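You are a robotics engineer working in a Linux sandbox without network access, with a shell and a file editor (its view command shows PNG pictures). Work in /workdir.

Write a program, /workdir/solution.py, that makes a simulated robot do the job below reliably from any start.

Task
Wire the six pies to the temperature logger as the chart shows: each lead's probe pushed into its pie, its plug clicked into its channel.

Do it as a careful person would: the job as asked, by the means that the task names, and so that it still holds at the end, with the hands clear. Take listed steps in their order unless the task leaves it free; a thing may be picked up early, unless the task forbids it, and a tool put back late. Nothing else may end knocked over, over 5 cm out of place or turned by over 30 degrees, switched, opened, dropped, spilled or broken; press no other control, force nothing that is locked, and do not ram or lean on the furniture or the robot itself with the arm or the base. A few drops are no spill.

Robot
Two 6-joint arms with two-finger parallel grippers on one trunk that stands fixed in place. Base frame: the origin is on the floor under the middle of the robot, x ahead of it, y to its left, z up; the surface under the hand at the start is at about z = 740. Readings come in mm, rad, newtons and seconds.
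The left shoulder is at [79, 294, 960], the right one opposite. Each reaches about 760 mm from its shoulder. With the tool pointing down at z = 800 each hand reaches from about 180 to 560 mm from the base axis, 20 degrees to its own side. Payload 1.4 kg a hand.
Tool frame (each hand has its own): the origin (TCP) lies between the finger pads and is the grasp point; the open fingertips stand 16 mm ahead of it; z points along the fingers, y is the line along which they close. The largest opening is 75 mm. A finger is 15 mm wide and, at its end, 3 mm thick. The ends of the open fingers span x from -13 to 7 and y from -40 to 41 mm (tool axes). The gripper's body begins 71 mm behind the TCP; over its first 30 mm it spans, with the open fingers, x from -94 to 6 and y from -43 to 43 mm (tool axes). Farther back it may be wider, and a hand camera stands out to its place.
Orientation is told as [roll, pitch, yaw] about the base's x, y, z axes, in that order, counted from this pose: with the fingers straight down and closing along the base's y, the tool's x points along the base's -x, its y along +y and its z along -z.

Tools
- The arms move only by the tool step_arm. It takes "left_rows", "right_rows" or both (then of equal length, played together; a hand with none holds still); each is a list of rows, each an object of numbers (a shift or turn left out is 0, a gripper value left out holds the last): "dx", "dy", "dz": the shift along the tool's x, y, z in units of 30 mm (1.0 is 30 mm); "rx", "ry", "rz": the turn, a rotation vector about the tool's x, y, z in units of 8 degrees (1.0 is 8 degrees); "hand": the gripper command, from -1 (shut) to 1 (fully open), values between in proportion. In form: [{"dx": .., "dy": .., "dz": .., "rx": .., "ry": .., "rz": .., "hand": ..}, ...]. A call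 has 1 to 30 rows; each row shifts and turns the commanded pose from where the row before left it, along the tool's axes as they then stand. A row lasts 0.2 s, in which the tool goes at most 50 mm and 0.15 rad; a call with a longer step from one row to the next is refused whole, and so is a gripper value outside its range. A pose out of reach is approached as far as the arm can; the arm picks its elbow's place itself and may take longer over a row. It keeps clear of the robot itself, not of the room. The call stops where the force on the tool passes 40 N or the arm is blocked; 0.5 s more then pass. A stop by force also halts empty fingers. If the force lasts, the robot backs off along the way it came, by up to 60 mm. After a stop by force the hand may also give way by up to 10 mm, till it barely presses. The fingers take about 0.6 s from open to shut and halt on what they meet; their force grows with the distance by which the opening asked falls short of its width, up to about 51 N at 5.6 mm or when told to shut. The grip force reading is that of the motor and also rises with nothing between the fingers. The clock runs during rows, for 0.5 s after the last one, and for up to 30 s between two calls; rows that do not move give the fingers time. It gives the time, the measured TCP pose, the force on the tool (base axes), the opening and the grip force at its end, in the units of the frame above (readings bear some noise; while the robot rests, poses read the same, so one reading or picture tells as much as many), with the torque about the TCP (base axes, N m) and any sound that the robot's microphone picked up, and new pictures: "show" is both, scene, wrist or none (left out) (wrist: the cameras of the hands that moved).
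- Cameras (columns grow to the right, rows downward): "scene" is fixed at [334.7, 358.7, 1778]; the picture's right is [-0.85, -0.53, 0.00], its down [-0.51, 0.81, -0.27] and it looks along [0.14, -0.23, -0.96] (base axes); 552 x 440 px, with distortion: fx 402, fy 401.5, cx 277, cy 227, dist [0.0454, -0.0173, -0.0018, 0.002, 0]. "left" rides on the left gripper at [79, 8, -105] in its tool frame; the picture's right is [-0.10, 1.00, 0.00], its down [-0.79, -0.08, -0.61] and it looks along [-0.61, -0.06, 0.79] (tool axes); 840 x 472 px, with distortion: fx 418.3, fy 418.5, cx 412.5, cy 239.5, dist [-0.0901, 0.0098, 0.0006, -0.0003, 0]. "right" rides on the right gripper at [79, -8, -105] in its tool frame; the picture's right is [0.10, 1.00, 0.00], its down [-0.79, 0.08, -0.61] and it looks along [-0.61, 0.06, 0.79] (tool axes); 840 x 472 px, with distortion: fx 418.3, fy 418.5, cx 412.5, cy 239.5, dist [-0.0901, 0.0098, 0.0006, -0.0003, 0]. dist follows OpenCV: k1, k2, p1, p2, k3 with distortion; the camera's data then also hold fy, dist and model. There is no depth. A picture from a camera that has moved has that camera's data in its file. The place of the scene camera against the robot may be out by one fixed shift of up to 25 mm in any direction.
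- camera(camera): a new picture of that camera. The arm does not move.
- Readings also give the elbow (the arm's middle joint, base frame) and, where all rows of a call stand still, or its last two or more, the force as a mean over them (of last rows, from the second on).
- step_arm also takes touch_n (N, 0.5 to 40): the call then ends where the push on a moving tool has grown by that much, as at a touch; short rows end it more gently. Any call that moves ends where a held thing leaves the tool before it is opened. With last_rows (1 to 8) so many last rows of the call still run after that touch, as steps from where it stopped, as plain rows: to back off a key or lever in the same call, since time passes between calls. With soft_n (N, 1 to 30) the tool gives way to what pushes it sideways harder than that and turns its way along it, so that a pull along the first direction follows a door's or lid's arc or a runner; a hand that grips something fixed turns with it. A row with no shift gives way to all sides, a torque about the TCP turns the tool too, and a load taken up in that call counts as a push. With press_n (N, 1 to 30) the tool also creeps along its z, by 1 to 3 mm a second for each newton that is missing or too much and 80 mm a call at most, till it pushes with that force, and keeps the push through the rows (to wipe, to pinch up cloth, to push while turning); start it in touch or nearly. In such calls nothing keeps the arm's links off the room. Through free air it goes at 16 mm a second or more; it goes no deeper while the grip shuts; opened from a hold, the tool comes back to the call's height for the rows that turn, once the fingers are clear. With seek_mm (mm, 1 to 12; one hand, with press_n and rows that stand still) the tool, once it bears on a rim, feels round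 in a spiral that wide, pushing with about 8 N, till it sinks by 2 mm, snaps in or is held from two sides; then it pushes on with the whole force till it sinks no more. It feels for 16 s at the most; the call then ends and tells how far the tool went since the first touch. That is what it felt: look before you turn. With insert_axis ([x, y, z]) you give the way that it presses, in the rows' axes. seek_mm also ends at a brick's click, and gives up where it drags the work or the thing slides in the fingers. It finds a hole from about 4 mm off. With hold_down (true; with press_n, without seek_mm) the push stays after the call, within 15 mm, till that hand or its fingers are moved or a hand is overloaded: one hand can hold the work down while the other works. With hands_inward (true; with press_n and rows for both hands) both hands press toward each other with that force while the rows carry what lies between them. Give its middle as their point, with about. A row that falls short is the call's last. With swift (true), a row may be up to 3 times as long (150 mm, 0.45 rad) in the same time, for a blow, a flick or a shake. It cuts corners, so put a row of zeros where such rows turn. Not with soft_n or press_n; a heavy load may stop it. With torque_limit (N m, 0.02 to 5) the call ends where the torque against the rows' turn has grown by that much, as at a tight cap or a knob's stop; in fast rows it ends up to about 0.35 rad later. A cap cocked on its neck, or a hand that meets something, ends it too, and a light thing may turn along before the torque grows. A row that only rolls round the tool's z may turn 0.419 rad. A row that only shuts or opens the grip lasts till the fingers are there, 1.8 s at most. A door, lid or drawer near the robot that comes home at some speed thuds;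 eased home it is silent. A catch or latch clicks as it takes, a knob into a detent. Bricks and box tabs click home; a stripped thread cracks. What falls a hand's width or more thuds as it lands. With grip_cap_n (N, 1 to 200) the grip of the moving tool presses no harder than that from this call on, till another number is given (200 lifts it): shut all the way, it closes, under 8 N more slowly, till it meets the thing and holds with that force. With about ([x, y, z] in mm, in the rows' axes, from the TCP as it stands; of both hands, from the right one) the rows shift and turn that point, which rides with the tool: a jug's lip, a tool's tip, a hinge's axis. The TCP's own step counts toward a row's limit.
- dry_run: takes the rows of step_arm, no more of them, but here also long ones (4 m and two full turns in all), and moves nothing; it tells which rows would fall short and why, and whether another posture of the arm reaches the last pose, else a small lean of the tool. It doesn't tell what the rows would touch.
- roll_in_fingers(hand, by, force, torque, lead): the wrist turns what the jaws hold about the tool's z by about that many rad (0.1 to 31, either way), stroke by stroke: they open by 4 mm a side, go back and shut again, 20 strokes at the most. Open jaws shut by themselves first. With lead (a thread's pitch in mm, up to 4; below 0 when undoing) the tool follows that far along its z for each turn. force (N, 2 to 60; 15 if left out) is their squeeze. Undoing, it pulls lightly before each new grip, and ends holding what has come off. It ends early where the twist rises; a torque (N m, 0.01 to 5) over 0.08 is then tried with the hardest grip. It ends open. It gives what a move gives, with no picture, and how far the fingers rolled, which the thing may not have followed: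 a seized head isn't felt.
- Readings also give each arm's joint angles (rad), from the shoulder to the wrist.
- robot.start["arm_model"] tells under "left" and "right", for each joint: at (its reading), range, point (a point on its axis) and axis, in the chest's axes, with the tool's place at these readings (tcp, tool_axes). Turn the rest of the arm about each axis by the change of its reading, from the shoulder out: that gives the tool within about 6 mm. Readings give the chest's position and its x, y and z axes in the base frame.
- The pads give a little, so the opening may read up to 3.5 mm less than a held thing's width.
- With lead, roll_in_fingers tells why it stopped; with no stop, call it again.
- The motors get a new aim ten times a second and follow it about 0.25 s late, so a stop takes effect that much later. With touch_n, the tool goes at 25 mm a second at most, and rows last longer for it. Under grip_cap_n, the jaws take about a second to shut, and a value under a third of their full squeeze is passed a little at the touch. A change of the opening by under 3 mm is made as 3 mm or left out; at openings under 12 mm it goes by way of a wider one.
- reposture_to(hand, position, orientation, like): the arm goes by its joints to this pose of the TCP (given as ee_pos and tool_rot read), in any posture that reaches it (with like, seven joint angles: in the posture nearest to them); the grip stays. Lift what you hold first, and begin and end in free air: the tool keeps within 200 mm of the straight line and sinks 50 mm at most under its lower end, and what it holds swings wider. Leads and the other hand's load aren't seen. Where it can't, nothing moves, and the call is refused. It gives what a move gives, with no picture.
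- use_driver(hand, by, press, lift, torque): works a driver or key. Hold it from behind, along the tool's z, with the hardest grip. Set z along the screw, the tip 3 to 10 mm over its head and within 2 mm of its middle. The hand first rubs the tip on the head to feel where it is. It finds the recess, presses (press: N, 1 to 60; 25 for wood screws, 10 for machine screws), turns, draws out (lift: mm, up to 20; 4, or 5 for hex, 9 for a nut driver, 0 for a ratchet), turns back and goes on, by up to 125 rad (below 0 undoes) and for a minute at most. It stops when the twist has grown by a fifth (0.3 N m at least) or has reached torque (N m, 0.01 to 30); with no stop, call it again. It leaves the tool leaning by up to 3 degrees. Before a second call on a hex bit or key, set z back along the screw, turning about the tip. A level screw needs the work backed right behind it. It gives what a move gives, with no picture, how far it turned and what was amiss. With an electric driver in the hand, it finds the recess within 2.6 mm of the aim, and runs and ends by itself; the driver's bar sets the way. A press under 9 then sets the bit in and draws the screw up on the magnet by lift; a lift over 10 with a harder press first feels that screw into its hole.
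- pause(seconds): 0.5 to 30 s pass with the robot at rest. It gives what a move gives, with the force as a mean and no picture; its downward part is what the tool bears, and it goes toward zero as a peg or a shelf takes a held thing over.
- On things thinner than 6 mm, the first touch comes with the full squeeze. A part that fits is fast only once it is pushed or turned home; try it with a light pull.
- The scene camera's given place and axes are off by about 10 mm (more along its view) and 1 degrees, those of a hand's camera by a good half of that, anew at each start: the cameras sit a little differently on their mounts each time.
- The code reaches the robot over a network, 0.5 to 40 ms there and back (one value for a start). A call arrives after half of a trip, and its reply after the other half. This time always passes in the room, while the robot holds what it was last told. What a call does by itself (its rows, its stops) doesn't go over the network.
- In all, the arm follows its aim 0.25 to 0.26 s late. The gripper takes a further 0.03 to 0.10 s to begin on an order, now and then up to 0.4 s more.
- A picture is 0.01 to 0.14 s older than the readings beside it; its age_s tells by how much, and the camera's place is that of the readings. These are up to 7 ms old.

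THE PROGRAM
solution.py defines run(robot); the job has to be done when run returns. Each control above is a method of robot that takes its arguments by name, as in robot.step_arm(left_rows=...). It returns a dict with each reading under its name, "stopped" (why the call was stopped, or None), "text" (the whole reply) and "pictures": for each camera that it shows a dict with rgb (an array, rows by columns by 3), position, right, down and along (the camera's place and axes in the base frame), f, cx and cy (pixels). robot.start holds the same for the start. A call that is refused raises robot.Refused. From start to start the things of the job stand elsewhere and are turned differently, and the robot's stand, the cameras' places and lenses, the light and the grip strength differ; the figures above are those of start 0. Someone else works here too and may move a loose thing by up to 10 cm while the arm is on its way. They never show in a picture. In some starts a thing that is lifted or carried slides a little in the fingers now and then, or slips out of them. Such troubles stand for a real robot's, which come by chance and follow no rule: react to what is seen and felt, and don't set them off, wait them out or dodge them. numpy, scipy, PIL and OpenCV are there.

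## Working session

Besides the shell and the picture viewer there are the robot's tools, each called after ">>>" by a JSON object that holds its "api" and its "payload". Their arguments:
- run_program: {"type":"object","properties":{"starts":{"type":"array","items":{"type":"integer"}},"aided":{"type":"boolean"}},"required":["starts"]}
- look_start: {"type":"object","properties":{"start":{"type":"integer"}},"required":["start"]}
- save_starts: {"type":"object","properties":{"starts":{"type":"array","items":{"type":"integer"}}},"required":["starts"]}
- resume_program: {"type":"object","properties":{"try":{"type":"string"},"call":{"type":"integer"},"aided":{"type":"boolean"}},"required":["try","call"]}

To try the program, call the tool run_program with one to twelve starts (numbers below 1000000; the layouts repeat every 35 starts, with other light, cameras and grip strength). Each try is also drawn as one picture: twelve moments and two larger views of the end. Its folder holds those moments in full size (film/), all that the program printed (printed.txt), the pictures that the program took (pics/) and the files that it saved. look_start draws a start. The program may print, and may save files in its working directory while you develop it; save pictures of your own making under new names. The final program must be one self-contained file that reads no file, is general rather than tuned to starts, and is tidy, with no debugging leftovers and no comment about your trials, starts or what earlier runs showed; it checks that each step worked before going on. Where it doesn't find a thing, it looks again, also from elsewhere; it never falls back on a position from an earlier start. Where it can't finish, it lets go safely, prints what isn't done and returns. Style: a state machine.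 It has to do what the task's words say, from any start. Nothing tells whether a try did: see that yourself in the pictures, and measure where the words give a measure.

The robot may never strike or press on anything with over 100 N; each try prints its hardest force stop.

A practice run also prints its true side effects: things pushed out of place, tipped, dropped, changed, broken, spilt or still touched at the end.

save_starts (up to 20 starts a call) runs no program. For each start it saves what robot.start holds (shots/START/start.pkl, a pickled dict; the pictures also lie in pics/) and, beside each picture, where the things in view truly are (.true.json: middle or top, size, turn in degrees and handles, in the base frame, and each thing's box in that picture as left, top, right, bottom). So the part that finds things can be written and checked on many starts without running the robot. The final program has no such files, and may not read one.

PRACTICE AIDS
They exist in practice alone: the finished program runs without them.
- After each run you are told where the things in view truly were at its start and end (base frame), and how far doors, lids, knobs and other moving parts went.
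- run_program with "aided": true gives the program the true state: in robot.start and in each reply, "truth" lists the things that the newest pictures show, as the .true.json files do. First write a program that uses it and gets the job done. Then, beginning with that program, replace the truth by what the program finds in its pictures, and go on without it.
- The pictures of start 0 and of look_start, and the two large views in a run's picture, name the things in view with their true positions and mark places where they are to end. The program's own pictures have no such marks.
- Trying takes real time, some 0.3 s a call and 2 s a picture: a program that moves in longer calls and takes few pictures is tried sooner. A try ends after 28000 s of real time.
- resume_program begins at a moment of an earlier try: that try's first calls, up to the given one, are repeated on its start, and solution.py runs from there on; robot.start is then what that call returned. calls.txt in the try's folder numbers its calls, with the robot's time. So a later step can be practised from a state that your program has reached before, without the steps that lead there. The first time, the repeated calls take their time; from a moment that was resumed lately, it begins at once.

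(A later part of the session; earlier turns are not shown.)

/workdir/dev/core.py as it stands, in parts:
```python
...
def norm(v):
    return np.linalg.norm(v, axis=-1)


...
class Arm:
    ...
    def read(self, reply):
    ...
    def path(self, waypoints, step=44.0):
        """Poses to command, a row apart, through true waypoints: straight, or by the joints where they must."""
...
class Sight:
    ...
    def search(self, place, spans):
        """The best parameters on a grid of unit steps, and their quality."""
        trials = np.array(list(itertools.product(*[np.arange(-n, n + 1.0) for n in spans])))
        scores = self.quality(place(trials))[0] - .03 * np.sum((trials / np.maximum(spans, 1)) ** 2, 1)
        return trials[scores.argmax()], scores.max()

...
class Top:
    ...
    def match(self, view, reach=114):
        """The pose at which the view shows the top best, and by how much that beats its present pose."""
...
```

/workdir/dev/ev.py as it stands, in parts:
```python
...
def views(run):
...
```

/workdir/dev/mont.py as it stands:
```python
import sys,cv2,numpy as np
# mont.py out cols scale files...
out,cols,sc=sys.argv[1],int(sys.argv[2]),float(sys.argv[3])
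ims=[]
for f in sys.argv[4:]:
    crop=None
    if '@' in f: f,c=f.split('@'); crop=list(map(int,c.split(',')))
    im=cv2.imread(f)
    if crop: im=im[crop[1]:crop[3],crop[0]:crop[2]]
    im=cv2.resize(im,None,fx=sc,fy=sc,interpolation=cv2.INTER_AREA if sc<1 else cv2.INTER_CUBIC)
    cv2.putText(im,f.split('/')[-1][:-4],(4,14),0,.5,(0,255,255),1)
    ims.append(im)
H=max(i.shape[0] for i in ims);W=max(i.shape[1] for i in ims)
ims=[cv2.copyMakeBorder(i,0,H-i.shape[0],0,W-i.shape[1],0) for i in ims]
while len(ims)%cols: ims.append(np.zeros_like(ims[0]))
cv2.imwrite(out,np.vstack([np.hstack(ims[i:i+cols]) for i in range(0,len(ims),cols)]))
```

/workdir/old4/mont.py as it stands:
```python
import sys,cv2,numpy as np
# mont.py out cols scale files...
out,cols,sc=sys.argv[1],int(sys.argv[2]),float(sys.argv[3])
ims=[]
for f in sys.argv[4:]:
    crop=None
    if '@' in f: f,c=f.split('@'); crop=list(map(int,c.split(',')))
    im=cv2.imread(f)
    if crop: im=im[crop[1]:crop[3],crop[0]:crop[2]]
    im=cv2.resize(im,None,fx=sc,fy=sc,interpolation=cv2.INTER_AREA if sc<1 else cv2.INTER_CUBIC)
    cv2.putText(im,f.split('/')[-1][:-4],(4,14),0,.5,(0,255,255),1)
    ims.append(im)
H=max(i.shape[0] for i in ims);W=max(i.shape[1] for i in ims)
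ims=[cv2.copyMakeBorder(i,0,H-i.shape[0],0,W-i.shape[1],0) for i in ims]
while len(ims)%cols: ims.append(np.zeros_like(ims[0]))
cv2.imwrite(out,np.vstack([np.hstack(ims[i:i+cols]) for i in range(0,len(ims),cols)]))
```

```bash
cd /workdir; sed -n 105,140p runs/031_start84/log.txt | cut -c1-220; python3 dev/mont.py tmp/m1.png 2 1 runs/031_start84/dbg/0140_left.png runs/031_start84/dbg/0222_left.png runs/031_start84/film/07_185s.png runs/031_start84/film/08_235s.png
```

```text
[179 158] watch [-0.9 -0.9  2.9] swing 34.2 q0.80 seen1.00 w11.3
[179 158] aim 31 lead 18.9 lever 6.2 slid [-1.8 -1.1  1.2] [ 0.7 -3.1  0.3] 4.6
[181 160] nudge left asked 19.3 left [-1.7 -2.  -2.8] F [-0.4  1.5  0.6]
[182 160] watch [ 0.6 -1.   0.8] swing 35.1 q0.76 seen1.00 w10.4
[184 165] in hand [-0.4  0.4  7.3] swing 37.4 skew 0.2 farther -3.0 q0.72 seen0.67 w10.4 needle 0.21
[184 165] STATE black_plug_hover cpu10
[184 165] stance [32.3  0. ] merit 1.00
[187 168] holes 7 {6: [-1.9, 2.6], 7: [-1.9, 2.5], 8: [-1.8, 2.5]}
[187 168] STATE black_plug_enter cpu10
[188 169] nudge right asked 16.4 left [ 0.3  0.4 -1.6] F [ 0.3 -0.8  0.5]
[189 169] in hand [-0.3  0.5  6.5] swing 38.4 skew 0.2 farther -0.8 q0.64 seen0.70 w10.4 needle 1.00
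[189 169] holes 7 {6: [-1.3, 3.6], 7: [-1.4, 3.3], 8: [-1.3, 3.0]}
[193 173] in hand [-0.9  0.2  7. ] swing 39.7 skew 0.5 farther 1.4 q0.55 seen0.66 w10.4 needle 0.28
[193 173] touch 0 miss -0.6 -1.5 seen True depth 2.1 by reading [-2.6  0.3  2.1] [1.3 2.1 4.2]
[195 175] stir 3.8 [-0.8 -2.2 -1.8] [1.5 0.5 2.1]
[197 176] sink 10.9 [0.4 0.3 9.1]
[199 178] caught 2.3 [0.2 2.8 2.4] [ 1.  -3.1  2.6]
[201 179] caught 6.5 [ 2.8 -3.2  1.6] [-5.8 -1.3  2.8]
[203 180] STATE black_plug_push cpu11
[205 181] press 12 depth 12.2 [-1.8  0.1 -2.8] [ 0.9  0.9 12.7] None False
[207 182] press 16 depth 14.7 [-3.1 -0.7 -5.5] [-0.5  0.6 16.4] None False
[209 184] press 20 depth 19.2 [ -5.5  -1.3 -10.2] [-0.4  0.4 20.6] None False
[211 185] press 24 depth 26.2 [ -6.   -0.9 -17.4] [-0.6 -0.1 23.3] None True
[213 186] press 24 depth 30.0 [ -6.8  -1.5 -21.3] [-1.4 -0.7 27.4] None True
[215 187] press 12.0 depth 19.3 [ -0.9   1.1 -10. ] [-0.8 -0.8 18.7] None True
[217 188] press 4 depth 15.5 [ 0.9 -0.1 -6.2] [-0.7 -0.4  2.2] None True
[218 190] STATE black_plug_release cpu11
[223 200] STATE choose cpu11 [520.0, -15.0, 807.0] 1
[224 202] RESYNC right None [13.  15.5 -5. ] ['t: 202.1']
[225 203] in step right [ 3.3  3.3 -0.8]
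[225 203] STATE green_plug_seek cpu11
[227 204] ends green | probe [488.1 139.2 745.9] 4 q0.66 s1.11 l0.33 f1.00 True | plug [487.7 101.1 745.9] 4 q0.65 s1.11 l0.45 f1.00 True
[229 207] ends green | plug [488.8 101.6 745.9] 4 q0.85 s1.30 l0.67 f1.00 True | probe [489.7 139.7 745.9] 4 q0.84 s1.27 l0.39 f1.00 True
[229 207] STATE green_plug_approach cpu12 [495.0, 99.0, 746.0] 90
[229 207] grasp plan [8. 0.] gap 10 room 0.38 cost 3
[232 209] refit [-0.  -0.4  0. ] 3.2 q0.92 seen1.00
```

View /workdir/tmp/m1.png

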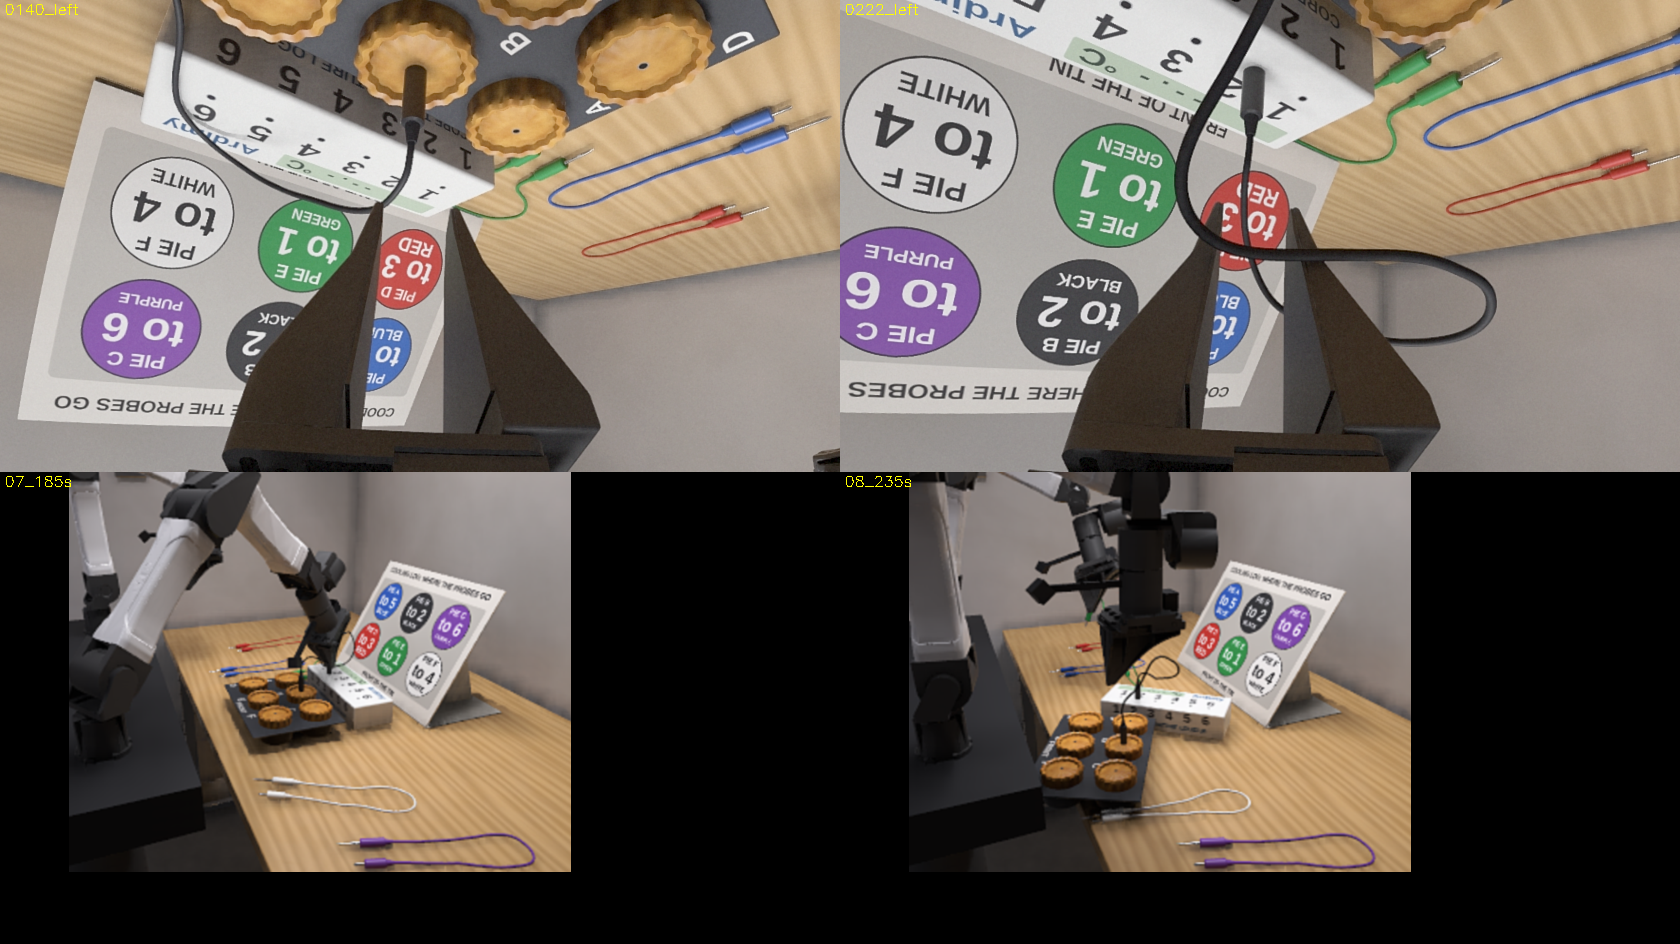

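```bash
cd /workdir; grep -n "RESYNC\|MOVED\|TROUBLE" runs/031_start90/log.txt | cut -c1-200 | head -20; awk '$1>=835 && $1<=853' runs/031_start90/trace.txt | cut -c1-200; ls runs/031_start90/dbg | grep left
```

```text
663:[886 796] TROUBLE the tin is not where it was
673:[907 822] MOVED tin [-63.8 107.3 -21. ] []
675:[909 824] MOVED logger [-24.7  81.    6. ] [2]
697:[928 845] RESYNC right None [-20.1 -49.   21.4] ['t: 844.7', 'right hand out of reach, approached as far as the arm can: row 4 (row 4: the arm would meet the other arm; short by 5.0 mm and 0.0 rad
698:[929 845] RESYNC right None [-20.1 -49.1  21.1] ['t: 845.4', 'right hand out of reach, approached as far as the arm can: row 1 (row 1: the arm would meet the other arm; short by 33.0 mm and 0.017 
700:[930 845] TROUBLE the right arm has not followed its commands
730:[986 916] TROUBLE the red plug is not found
756:[1025 967] RESYNC left None [-3.2 -8.7 20.7] ['t: 966.9']
759:[1028 969] RESYNC left stopped in row 2 (left hand): the force on the tool passed its limit at 46 N (the readings are from after the stop); the commanded pose is now the measured one [-15.2 -20.6 
761:[1029 970] RESYNC left stopped in row 4 (left hand): the force on the tool passed its limit at 45 N (the readings are from after the stop); the commanded pose is now the measured one [-14.5 -21.1 
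763:[1030 971] RESYNC left stopped in row 5 (left hand): the force on the tool passed its limit at 50 N (the readings are from after the stop); the commanded pose is now the measured one [-14.7 -23.7 
765:[1031 973] RESYNC left stopped in row 5 (left hand): the force on the tool passed its limit at 48 N (the readings are from after the stop); the commanded pose is now the measured one [-13.8 -24.1 
767:[1032 974] RESYNC left stopped in row 5 (left hand): the force on the tool passed its limit at 47 N (the readings are from after the stop); the commanded pose is now the measured one [-11.  -23.4 
779:[1040 979] TROUBLE the red plug has moved
835 749.1 step_arm {'left_rows': 3} [437.3, -31.0, 826.3] F[-0.2, 1.2, 20.0] w10.2 g60.0
836 749.1 dry_run {'left_rows': 3} every row is in reach
837 750.2 step_arm {'left_rows': 3} [437.2, -30.8, 820.9] F[0.8, -0.9, 24.6] w10.2 g59.8 heard: snap
838 750.2 dry_run {'left_rows': 3} every row is in reach
839 751.4 step_arm {'left_rows': 3} [435.8, -30.3, 816.2] F[0.2, 1.4, 25.6] w10.2 g60.6
840 751.4 dry_run {'left_rows': 3} every row is in reach
841 752.7 step_arm {'left_rows': 4} [442.3, -33.2, 826.1] F[-0.4, 1.6, 16.9] w10.2 g60.0
842 752.7 dry_run {'left_rows': 3} every row is in reach
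843 754.0 step_arm {'left_rows': 4} [442.4, -34.4, 828.3] F[1.1, 1.3, 6.4] w10.2 g60.0
844 754.9 step_arm {'left_rows': 2} [442.7, -34.9, 829.3] F[0.0, -0.5, 2.1] w10.2 g60.5
845 756.1 step_arm {'left_rows': 2} [443.2, -35.3, 829.3] F[0.8, -0.3, 1.3] w22.2 g0.0
846 757.0 step_arm {'left_rows': 2} [438.5, -23.9, 842.3] F[4.8, -5.2, -0.9] w22.2 g0.1
847 758.3 step_arm {'left_rows': 4} [417.0, 18.4, 903.7] F[1.0, -0.9, -1.0] w22.2 g0.0
848 758.3 camera {'camera': 'left'}
849 760.4 step_arm {'left_rows': 7} [399.7, 30.3, 916.0] F[-6.2, 7.0, -1.7] w22.2 g0.1
850 762.7 step_arm {'left_rows': 9} [308.0, 405.7, 924.7] F[0.4, 0.5, -1.2] w74.7 g0.1
851 762.7 camera {'camera': 'left'}
852 764.3 step_arm {'left_rows': 2} [270.3, 452.6, 898.5] F[3.2, 0.4, 0.7] w74.7 g0.1
853 764.3 camera {'camera': 'left'}
0136_left.png
0208_left.png
0286_left.png
0358_left.png
0439_left.png
0511_left.png
0599_left.png
0683_left.png
0759_left.png
0848_left.png
```

```bash
cd /workdir; cat > tmp/m_left.py <<'E'
import glob,cv2,numpy as np,re,sys
run=sys.argv[1]
tiles=[]
for d in sorted(glob.glob('runs/%s_start*'%run),key=lambda s:int(s.split('start')[1])):
    log=open(d+'/log.txt').read().split('\n')
    rel=[(int(re.match(r'\[(\d+)',l).group(1)),l.split('STATE ')[1].split()[0]) for l in log if 'STATE' in l and '_release' in l]
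    tr={int(l.split()[0]):l for l in open(d+'/trace.txt') if l[:1].isdigit()}
    seen=set()
    for n,name in rel:
        col=name.split('_')[0]
        second=col in seen; seen.add(col)
        if not second: continue
        fs=[f for f in sorted(glob.glob(d+'/dbg/*_left.png')) if int(f.split('/')[-1][:4])>=n]
        if not fs: continue
        im=cv2.imread(fs[0])[60:472,150:750]
        im=cv2.resize(im,None,fx=.42,fy=.42,interpolation=cv2.INTER_AREA)
        k=int(fs[0].split('/')[-1][:4])
        F=re.search(r'F\[(.*?)\]',tr.get(k+1,'F[0,0,0]'))
        f=np.linalg.norm(eval('['+F.group(1)+']')) if F else 0
        cv2.putText(im,'%s %d %s F%.0f'%(d.split('start')[1],k,name[:-8],f),(2,12),0,.42,(0,0,255),1)
        tiles.append(im)
print(len(tiles))
c=8
while len(tiles)%c: tiles.append(tiles[0]*0)
cv2.imwrite('tmp/m1.png',np.vstack([np.hstack(tiles[i:i+c]) for i in range(0,len(tiles),c)]))
E
python3 tmp/m_left.py 031
```

```text
62
```

View /workdir/tmp/m1.png

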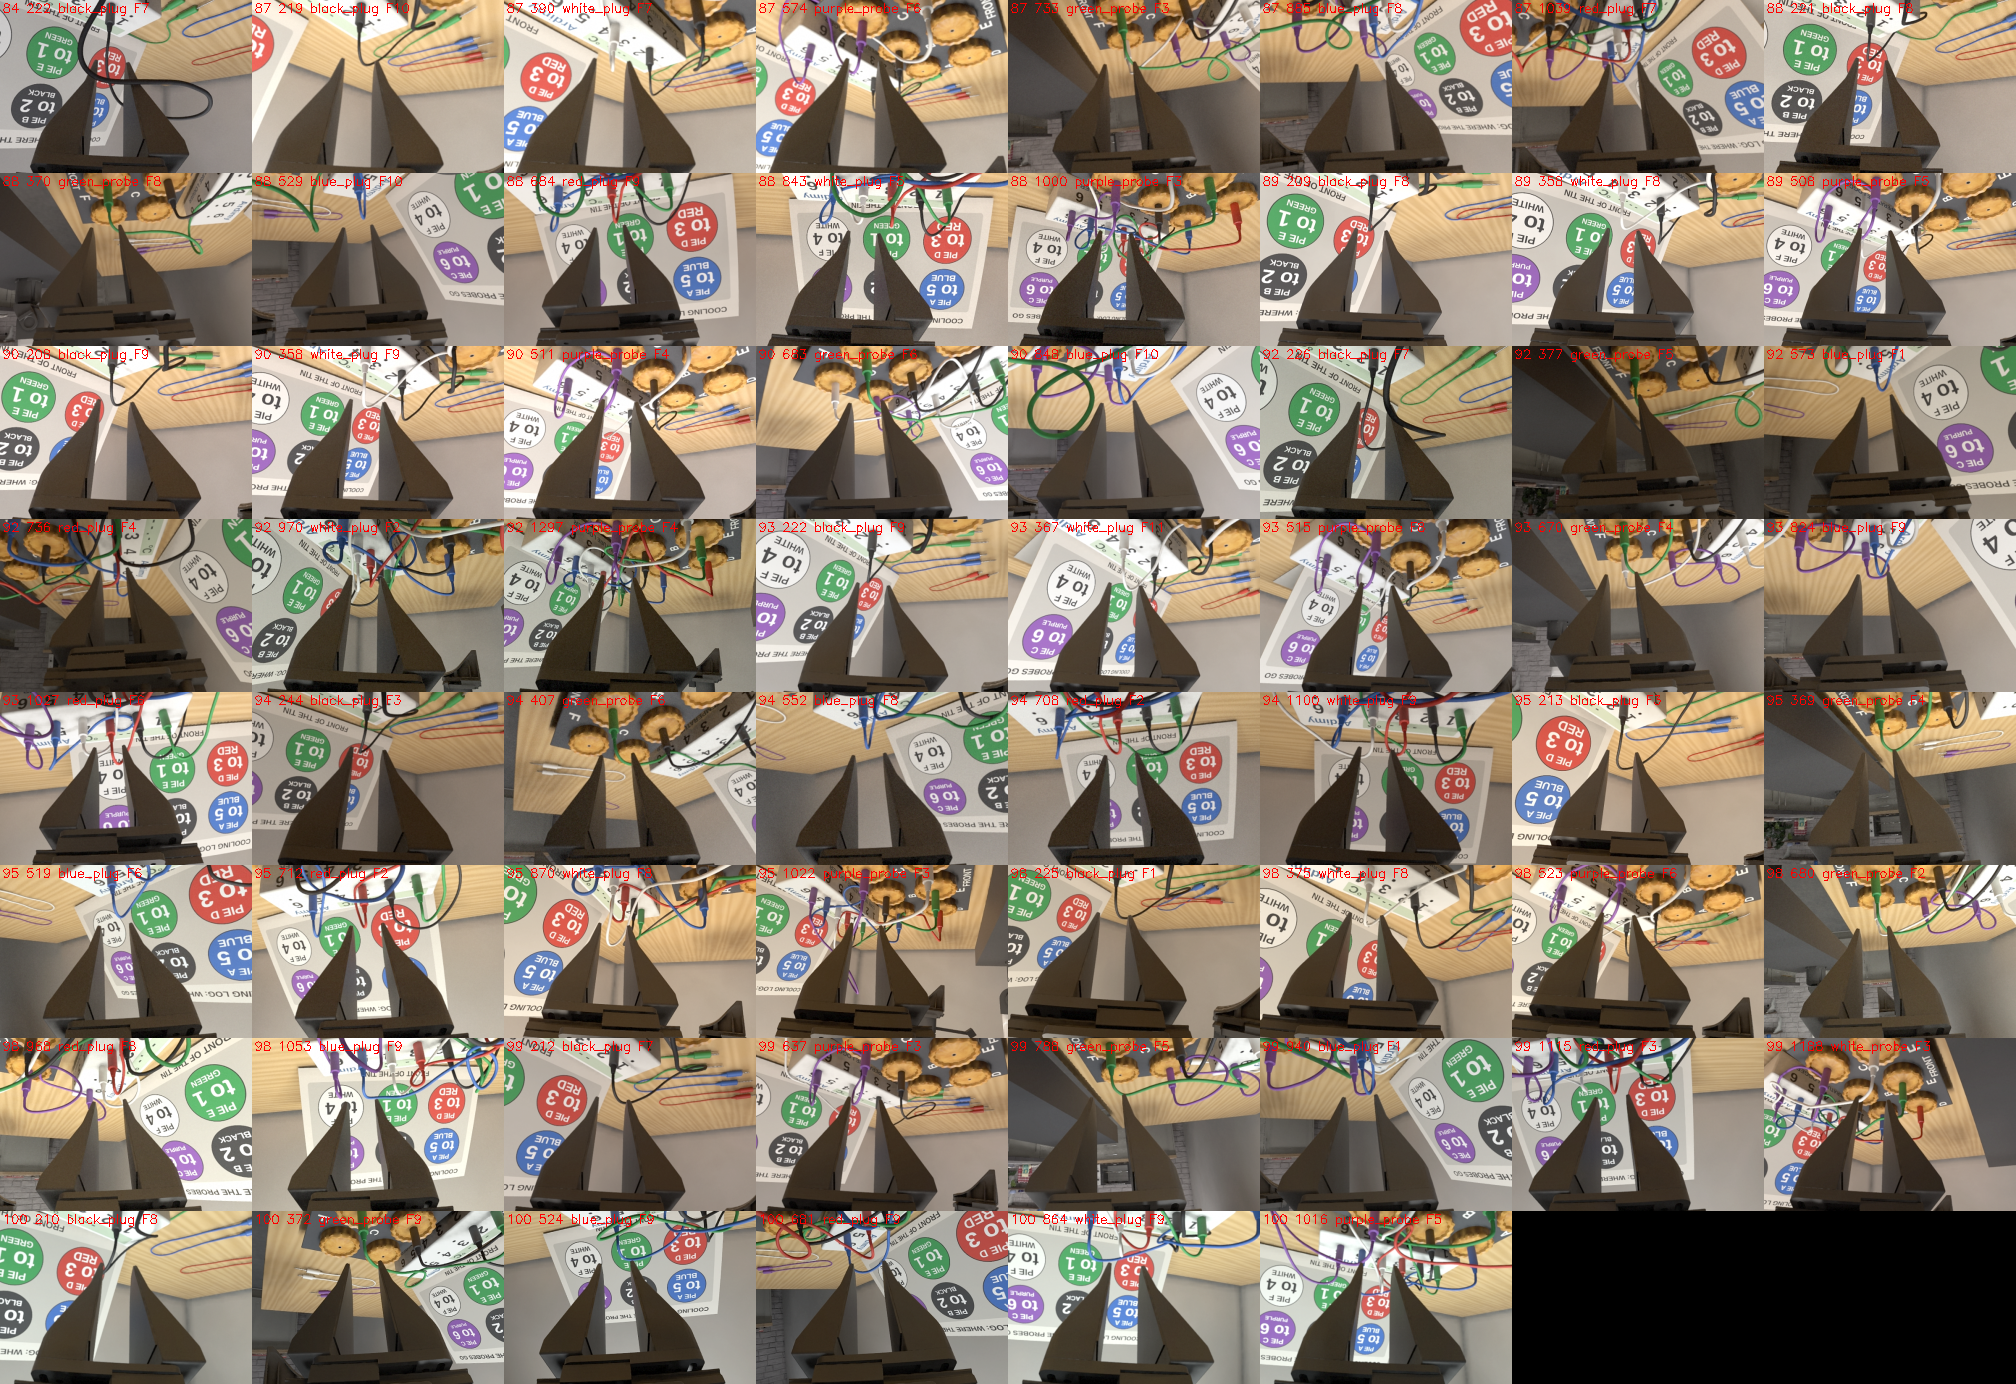

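```bash
cd /workdir; cat dev/t36.py | head -30; python3 dev/t36.py 031 | cut -c1-200 | head -40; ls runs | sed 's/_start.*//' | sort -u | tr '\n' ' '; cat dev/ev.py | head -50
```

```text
import sys; sys.path.insert(0,'dev')
from ev import *
import glob
for d in sorted(glob.glob(f'runs/{sys.argv[1]}_start*')):
    last={}; out=[]; first={}
    with open(d+'/views.pkl','rb') as fh:
        while True:
            try: v=pickle.load(fh)
            except EOFError: break
            for t in v.truth or []:
                n=t['name']; c=np.array(t['centre']); first.setdefault(n,c)
                if n in last and 'lead' not in n and norm(c-last[n][0])>(4 if n.split()[-1] not in('plug','probe') else 15) and n.split()[0] not in v.tag and n.split()[0] not in last[n][1]:
                    if not any(n.split()[0] in x for x in tags[last[n][2]:]): out.append(f"{n} {(c-last[n][0]).round()} @{v.n} {v.tag}")
                last[n]=(c,v.tag,len(tags) if 'tags' in dir() else 0)
            tags=(tags if 'tags' in dir() and v.n>tagsn else [])+[v.tag]; tagsn=v.n-1
    print(d[-7:],*out,sep='\n   '); del tags
tart100
   black plug [-25.  -1.   0.] @231 green_plug_swing
start84
   white probe [-41. -74.   0.] @227 green_plug_seek
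   white plug [-23. -51.   0.] @227 green_plug_seek
start87
start88
   purple probe [ 2. 36.  0.] @709 white_probe_swing
   purple probe [-32.  62.   0.] @771 white_plug_approach
   purple probe [-13.  -8.  11.] @786 white_plug_pick
start89
   black plug [-16.  -1.   0.] @527 green_plug_pick
   black plug [ 0. 18.  2.] @606 green_probe_swing
   white plug [ 2. 18.  1.] @606 green_probe_swing
start90
   black probe [-36. 169.   0.] @851 red_probe_seek
   black plug [-22.  80.   0.] @851 red_probe_seek
   white probe [-59. 206.   0.] @851 red_probe_seek
   white plug [-22.  80.   0.] @851 red_probe_seek
   purple probe [-66. 176.   0.] @851 red_probe_seek
   purple plug [-21.  80.   0.] @851 red_probe_seek
   green probe [-29. 199.   0.] @853 red_probe_seek
   green plug [-23.  81.   0.] @853 red_probe_seek
start92
start93
start94
start95
start98
   red plug [-18. -12.  -1.] @700 blue_probe_swing
   red plug [ 10. -23.   0.] @718 blue_probe_hover
   blue plug [-21.  12.   0.] @852 red_probe_hover
   blue plug [19. 36.  4.] @930 red_plug_hover
start99
003 004 005 006 007 008 009 010 011 012 013 014 015 016 017 018 019 020 021 022 023 024 025 026 027 028 029 030 031 import sys,time,pickle,glob,json; sys.path.insert(0,'dev')
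from core import *
import harness as H
np.set_printoptions(precision=1,suppress=True,linewidth=200)
def views(run):
    out=[]; fh=open(f'runs/{run}/views.pkl','rb')
    files={f:np.array(json.load(open(f))['position']) for f in glob.glob(f'runs/{run}/pics/*t.json')}
    used=set()
    while 1:
        try: v=pickle.load(fh)
        except EOFError: break
        c=[f for f in sorted(files) if f.endswith(v.arm+'.json') and f not in used and norm(files[f]-v.read_pose[0])<.2]
        if not c: continue
        used.add(c[0]); v.file=c[0][:-4]+'png'; out.append(v)
    return out
def load(v): v.rgb=cv2.imread(v.file)[...,::-1].copy(); return v
def truths(vs):
    T={}
    for v in vs:
        for t in v.truth or []:
            if t['name'].endswith(('plug','probe')):
                c,k=t['name'].split(); ax=-about_z(t['yaw']+90)[:,0]
                if ax[0]>0: ax=-ax
                T.setdefault((c,k),End(k,np.array(t['centre'])+ax*(11 if k=='plug' else 6),ax))
    return T
class FakeRig(Rig):
    def __init__(s,v): s.tin,s.logger=v.tin,v.logger
def one(run):
    vs=views(run); T=truths(vs); rows=[]
    for v in vs:
        if v.tag not in('over','close','hover') and not(run.startswith('012') and v.n in(65,67,69,71)and v.tin is not None and v.width>20): continue
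        load(v); furn=[placed(box_corners(lo,hi),pose,0) for pose,lo,hi in FakeRig(v).boxes()[:3]]
        for c in COL[v.arm]:
            if (c,'plug') not in T or (c,'probe') not in T: continue
            s=Sight(v,c,furn+own_hand(v)); mid=(T[c,'plug'].middle+T[c,'probe'].middle)/2
            es=lying_ends(s,('plug','probe'),(380,mid[1]),(210,220))
            for k in('plug','probe'):
                t=T[c,k]; pts=t.along(np.linspace(-45,PIN_LENGTH[k]+8,9))[None]+np.array([[[0,14,0]],[[0,-14,0]]])
                sh,se=v.sample(pts,s.shown); vis=(sh*se).mean()
                near=[e for e in es if norm(e.middle-t.middle)<27 and all(norm(e.middle-t.middle)<=norm(e.middle-T[c,j].middle)+14 for j in('plug','probe'))]
                e=min(near,key=lambda e:(e.kind!=k,-e.score)) if near else None
                if e is not None: e.used=True
                st='miss' if e is None else 'ok' if e.kind==k and e.axis@t.axis>.9 else 'flip' if e.kind==k else 'kind'
                rows.append((run,v.n,v.tag,c,k,st,vis,e,v))
            for e in es:
                if not hasattr(e,'used'): rows.append((run,v.n,v.tag,c,e.kind,'false',1,e,v))
    return rows
COL={'left':('green','blue','red'),'right':('black','white')}
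if __name__=='__main__':
    from multiprocessing import Pool
```

```bash
cd /workdir; sed -n 18,95p dev/p2_arm.py; cat dev/harness.py | head -90
```

```text
    """How far a hand stays from the robot's own frame, with 200 mm counted like a radian of a joint's room."""
    mirror = [1, side, 1]
    centres = (p[..., None, :] + (HAND_SPHERES[:, :3] * mirror) @ inverse(R)) * mirror
    gaps = np.minimum(*(box_distance(centres, *box) for box in FRAME_BOXES)) - HAND_SPHERES[:, 3]
    return (gaps.min(-1) - 4) / 200


class Arm:
    """One arm. Poses (p, R) are true ones; read and commanded poses are in the motors' terms."""

    def __init__(self, rig, name):
        start = rig.robot.start
        self.rig, self.name = rig, name
        self.side = 1 if name == "left" else -1
        self.kin = Kinematics(start["arm_model"][name], np.array(start["chest position"]))
        self.base = self.kin.points[0]
        self.errors = Errors(Errors.MEAN.copy())
        self.direction = np.zeros(6)
        self.turning_point = None
        self.sag = np.zeros(6)
        self.read(start)
        self.commanded, self.in_step = self.read_pose, True     # in_step: whether the commanded pose is known exactly
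        camera = View(start["pictures"][name])
        p, R = self.read_pose
        self.mount = (camera.pos - p) @ R, R.T @ camera.R
        self.wood = wood_colour(camera.rgb)
        self.fingertips = []          # (point in the tool frame, pixel)
        self.sightings = []           # views in which holes were measured

    def read(self, reply):
        name = self.name
        self.q = np.array(reply[name + "_joint angles"])[self.kin.used]
        R = Rotation.from_euler("xyz", reply[name + "_tool_rot"]).as_matrix() @ FINGERS_DOWN
        self.read_pose = np.array(reply[name + "_ee_pos"], float), R
        self.force = np.array(reply[name + "_force"], float)
        self.torque = np.array(reply[name + "_ft_torque"], float)
        self.width, self.squeeze = reply[name + "_width"], reply[name + "_gripper_force"]
        if self.turning_point is None:
            self.turning_point = self.q
        travel = self.q - self.turning_point
        self.direction = np.clip(self.direction + np.where(np.abs(travel) > .004, travel / .006, 0), -1, 1)
        self.turning_point = np.where(np.abs(travel) > .004, self.q, self.turning_point)

    @property
    def pose(self):
        return self.errors.correct(Posture(self.kin, self.q, self.direction), *self.read_pose)

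    @property
    def camera_mount(self):
        """The camera's true place and axes in the tool frame."""
        return self.errors.mounted(*self.mount)

    def reading_for(self, p, R):
        """Pose to command, joint angles and room to the limits for true poses."""
        aim_p, aim_R, q = np.asarray(p, float), R, self.q
        for _ in range(3):
            q, _ = self.kin.solve(aim_p, aim_R, q)
            direction = np.clip(self.direction + (q - self.q) / .006, -1, 1)
            true_p, true_R = self.errors.correct(Posture(self.kin, q, direction), aim_p, aim_R)
            aim_p, aim_R = aim_p + p - true_p, R @ inverse(true_R) @ aim_R
        q, room = self.kin.solve(aim_p, aim_R, q)
        return aim_p, aim_R, q, np.minimum(room, room_from_frame(aim_p, aim_R, self.side))

    def room(self, p, R):
        return self.reading_for(p, R)[3]

    def accepts(self, poses):
        """Whether the controller would take the tool through some poses to command."""
        commanded = self.commanded
        rows = self.rows(poses)
        self.commanded = commanded
        return "fall short" not in self.rig.robot.dry_run(**{self.name + "_rows": rows})["text"]

    def reaches(self, *poses):
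        return self.accepts([self.reading_for(*pose)[:2] for pose in poses])

    def path(self, waypoints, step=44.0):
        """Poses to command, a row apart, through true waypoints: straight, or by the joints where they must."""
# development only: logging proxy + checkpoints
import pickle, time, glob, os, json
import numpy as np
np.set_printoptions(precision=1,suppress=True,linewidth=200)
class Proxy:
    def __init__(s,robot):
        s.__dict__['r']=robot; s.start=robot.start; s.Refused=robot.Refused; s.n=0; s.t=robot.start['t']; s.last=robot.start; s.truth={}; s.npic=0
        s.note(robot.start)
    def note(s,o):
        for t in o.get('truth',[]): s.truth[t['name']]=t
    def __getstate__(s): return dict(n=s.n,t=s.t,truth=s.truth,npic=s.npic)
    def __setstate__(s,d): s.__dict__.update(d)
    def __getattr__(s,name):
        if name.startswith('_') or name=='r': raise AttributeError(name)
        def f(**k):
            o=getattr(s.r,name)(**k); s.n+=1; s.note(o)
            if 't' in o: s.t=o['t']; s.last=o
            with open('trace.txt','a') as fh:
                extra=[l for l in o['text'].split('\n') if not l.startswith(('left','right','chest','t:'))]
                kk={a:(len(b) if a.endswith('rows') else b) for a,b in k.items()}
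                hs=[h for h in('left','right') if h+'_rows' in k and h+'_ee_pos' in o]
                print(s.n,s.t,name,kk,*[f"{o[h+'_ee_pos']} F{o[h+'_force']} w{o[h+'_width']} g{o[h+'_gripper_force']}" for h in hs],*extra if name!='camera' else [],file=fh)
            return o
        return f
ROBOT=None
def log(*a):
    with open('log.txt','a') as fh: print(f'[{ROBOT.n} {ROBOT.t:.0f}]',*a,file=fh)
def wrap(robot):
    global ROBOT; ROBOT=Proxy(robot); return ROBOT
def save(obj,tag):
    os.makedirs('ck',exist_ok=True)
    for a in getattr(obj,'rig',obj).arms:
        for v in a.sightings: v.rgb=np.zeros((1,1,3),np.uint8)
    pickle.dump(obj,open(f'ck/{ROBOT.n}_{tag}.pkl','wb')); log('checkpoint',tag)
def load(path,robot):
    global ROBOT
    obj=pickle.load(open(glob.glob('/workdir/runs/'+path)[0],'rb'))
    p=obj.robot if hasattr(obj,'robot') else obj.rig.robot
    p.__dict__['r']=robot; p.start=robot.start; p.Refused=robot.Refused; p.last=robot.start; ROBOT=p
    return obj
def draw(view,ends,name=None,crop=None,sc=2,pts=()):
    import cv2, core
    im=(255*(view.rgb[...,::-1]/255.)**.7).astype(np.uint8)
    im=cv2.resize(im,None,fx=sc,fy=sc,interpolation=cv2.INTER_CUBIC)
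    P=lambda p:tuple(np.round((view.project(p)+.5)*sc*8-4).astype(int).tolist())
    for e,col in zip(ends,[(0,255,255),(255,0,255),(255,255,0),(0,0,255)]*3):
        L=core.BODY_LENGTH[e.kind]
        for s,t in [(0,5.5),(0,-5.5),(-L,5.5),(-L,-5.5),(-L/2,5.5),(-L/2,-5.5),(0,0),(core.PIN_LENGTH[e.kind],0)]:
            cv2.circle(im,P(e.strip(view,np.array(float(s)),np.array(float(t)))),12,col,-1,cv2.LINE_AA,3)
    for p in pts: cv2.circle(im,P(p),12,(0,255,0),-1,cv2.LINE_AA,3)
    if crop:
        c=(view.project(ends[0].front if len(ends) else pts[0])*sc).astype(int); h=crop*sc
        im=cv2.copyMakeBorder(im,h,h,h,h,0); c=np.clip(c,0,np.array(view.rgb.shape[1::-1])*sc); im=im[c[1]:c[1]+2*h,c[0]:c[0]+2*h]
    if name: os.makedirs('dbg',exist_ok=True); cv2.imwrite(f'dbg/{ROBOT.n:04d}_{name}.png',im)
    return im

def seen(view):
    import copy
    v=copy.copy(view); del v.rgb; v.arm=view.arm.name; v.mount=view.arm.camera_mount; v.n=ROBOT.n; v.tag=TAG
    v.truth=ROBOT.last.get('truth'); v.tin,v.logger=view.arm.rig.tin,view.arm.rig.logger
    with open('views.pkl','ab') as fh: pickle.dump(v,fh)
TAG=''
def truth_end(colour,kind):
    t=ROBOT.truth.get(f'{colour} {kind}')
    return t and (t['centre'],t.get('yaw',0)+90,t.get('tilt'))

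def record(name,item):
    with open(name+'.pkl','ab') as fh: pickle.dump((ROBOT.n,item),fh)
def records(path):
    with open(path,'rb') as fh:
        while True:
            try: yield pickle.load(fh)
            except EOFError: return
STOP=None
def state(job):
    global TAG
    t=job.task; TAG=f"{t.colour}_{t.kind}_{job.state}" if t and job.state!='choose' else job.state
    tr=t and ROBOT.truth.get(f'{t.colour} {t.kind}')
    log('STATE',TAG,f'cpu{time.process_time():.0f}',*((tr['centre'],tr.get('tilt')) if tr and job.state in('choose','approach','recover') else ()))
    if job.state!='survey':
        os.makedirs('ck',exist_ok=True); pickle.dump(job,open(f'ck/{ROBOT.n}_{TAG}.pkl','wb'))
    if STOP and STOP(job): job.state='finish'
```

```bash
cd /workdir; awk '/^\[(50[89]|5[1-9][0-9]|60[0-9]|61[0-5]) /' runs/031_start89/log.txt | grep -v "nudge" | cut -c1-190 | head -70
```

```text
[509 461] STATE choose cpu25 [316.0, -180.0, 901.0] 23
[511 463] in step right [ 0.5  0.7 -2. ]
[511 463] STATE green_plug_seek cpu25
[513 464] ends green | probe [389.9 224.  745.9] -33 q0.78 s1.19 l0.27 f1.00 True | plug [366.1 194.3 745.9] -33 q0.73 s1.15 l0.60 f1.00 True
[515 466] ends green | probe [391.1 223.  745.9] -33 q0.87 s1.30 l0.43 f1.00 True | plug [367.5 193.2 745.9] -34 q0.83 s1.28 l0.62 f1.00 True
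[515 466] STATE green_plug_approach cpu26 [373.0, 184.0, 746.0] 90
[515 466] grasp plan [8. 0.] gap 8 room 0.58 cost 3
[518 468] refit [2.2 1.2 0. ] -33.8 q0.94 seen1.00
[518 468] STATE green_plug_pick cpu26
[518 468] landing [18.5  7.5] [13.5  4.5]
[520 470] refit [ 0.5 -2.3  0. ] -34.1 q0.89 seen1.00
[524 472] refit [-1.6 -0.8  0.9] -33.8 q0.93 seen0.99
[524 472] at table [ 1.5 -1.9  0.7] table 740.9 lifted 0.0
[525 473] gripped 10.3
[527 475] in hand [ 1.2 -0.2 10.8] swing 98.4 skew -1.4 farther 2.0 q0.85 seen0.77 w10.3 needle 0.00
[527 475] STATE green_plug_swing cpu27
[527 475] swings [0.9, 0.9, 1.0, 1.0, 1.0, 1.0, 1.0, 1.0, 1.0, 1.0, 1.0, 1.0, 1.0] 21 31 59
[527 475] meeting [-10. 190.  35.  20.] room 0.32
[530 481] watch [ 0.5 -0.3 10.4] swing 103.2 q0.94 seen1.00 w10.3
[534 485] watch [ 0.4 -0.4 11.9] swing 108.8 q0.93 seen1.00 w11.2
[534 485] aim 68 lead 8.0 lever 6.3 slid [-0.2 -0.   1.5] [-0.5  3.2  1.4] 6.3
[536 487] watch [-0.3 -0.3 13.4] swing 105.9 q0.92 seen1.00 w11.2
[536 487] aim 74 lead 14.0 lever 6.6 slid [-0.9  0.   3. ] [-1.9 -0.4  4.8] 6.2
[538 489] watch [-0.9 -0.1 14.2] swing 99.1 q0.95 seen1.00 w11.3
[538 489] aim 71 lead 20.0 lever 5.8 slid [-1.4  0.2  3.8] [-2.9 -2.2  3.8] 6.3
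[540 490] watch [-1.7 -0.1 15.8] swing 90.9 q0.92 seen1.00 w11.2
[540 490] aim 64 lead 26.0 lever 5.1 slid [-2.2  0.3  5.4] [-2.3  0.1  3.7] 6.5
[541 493] RESYNC right stopped in row 5 (left hand): the held thing left the tool; the commanded pose is now the measured one [-0.7 11.5 22.2] ['t: 492.6', 'heard: thud', 'stopped in row 5 (
[542 493] watch [-1.2 -0.2 12. ] swing 91.1 q0.29 seen1.00 w0.0
[542 493] TROUBLE the held green plug is not seen from the side
[542 493] STATE green_plug_recover cpu28 [284.0, 137.0, 746.0] 90
[545 498] STATE green_plug_retreat cpu28
[550 504] in step right [ 0.6  0.7 -0.5]
[552 506] match tin [-2.9  3.1  0. ] 0.75 here 0.74
[554 508] match logger [-11.8  -2.8   6. ] 0.54 here 0.08
[554 508] MOVED logger [-12.8  -2.2   5.4] [0, 2, 4]
[555 510] empty set()
[555 510] STATE choose cpu29 [284.0, 137.0, 746.0] 90
[555 510] STATE green_plug_seek cpu29
[557 511] ends green | probe [534.8 252.1 745.9] -84 q0.74 s1.15 l0.39 f1.00 True
[559 513] ends green | probe [534.2 251.2 745.9] -84 q0.62 s0.87 l0.33 f1.00 False
[561 516] ends green | probe [536.9 249.7 745.9] -83 q0.84 s1.23 l0.36 f1.00 True
[563 519] ends green | probe [533.5 250.6 745.9] -83 q0.79 s1.13 l0.38 f1.00 True
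[565 521] ends green
[567 523] ends green
[569 526] ends green | probe [533.4 249.3 745.9] -83 q0.88 s1.20 l0.49 f1.00 True
[571 528] ends green
[573 530] ends green | probe [531.5 252.5 745.9] -83 q0.66 s1.09 l0.19 f1.00 True
[575 532] ends green | probe [535.8 251.6 745.9] -84 q0.76 s1.16 l0.44 f1.00 True
[575 532] TROUBLE the green plug is not found
[575 532] STATE green_plug_recover cpu35 [284.0, 137.0, 746.0] 90
[577 534] STATE green_plug_retreat cpu35
[583 542] match tin [-1.5  0.   0. ] 0.75 here 0.75
[586 546] empty set()
[586 546] STATE choose cpu35 [284.0, 137.0, 746.0] 90
[586 546] STATE green_probe_seek cpu35
[588 548] ends green | probe [534.8 251.7 745.9] -83 q0.75 s1.16 l0.39 f1.00 True
[590 551] ends green | probe [538.7 250.7 745.9] -82 q0.87 s1.28 l0.42 f1.00 True
[590 551] STATE green_probe_approach cpu36 [542.0, 248.0, 746.0] 90
[590 551] grasp plan [24.  0.] gap 4 room 0.44 cost 12
[593 554] refit [-4.7 -0.1  0. ] -82.1 q0.91 seen1.00
[593 554] STATE green_probe_pick cpu37
[593 554] landing [18.5 18.5] [11. 11.]
[595 555] level q0.81 pitched 0 q0.79
[595 555] refit [0.6 0.7 0. ] -81.9 q0.81 seen1.00
[599 558] refit [-0.5 -0.7 -0.2] -82.2 q0.80 seen1.00
[599 558] at table [-0.2 -1.1  2.4] table 739.8 lifted 0.0
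[600 559] gripped 10.4
[601 561] RESYNC left None [ -6.2 -12.1 -17.2] ['t: 560.8']
[603 562] in hand [-0.6 -0.2 12.5] swing 114.9 skew 0.0 farther 0.6 q0.77 seen0.77 w10.4 needle 1.00
```

```bash
cd /workdir; python3 - <<'E'
import sys; sys.path.insert(0,'dev')
from ev import *
vs=views('031_start89')
fs=[v.file for v in vs if v.n in (513,527,530,540,554,557)]
print(fs)
import os; os.system('python3 dev/mont.py tmp/m1.png 2 1 '+' '.join(fs))
E
```

```text
['runs/031_start89/pics/556_left.png', 'runs/031_start89/pics/571_left.png', 'runs/031_start89/pics/574_right.png', 'runs/031_start89/pics/584_right.png', 'runs/031_start89/pics/599_left.png', 'runs/031_start89/pics/602_left.png']
```

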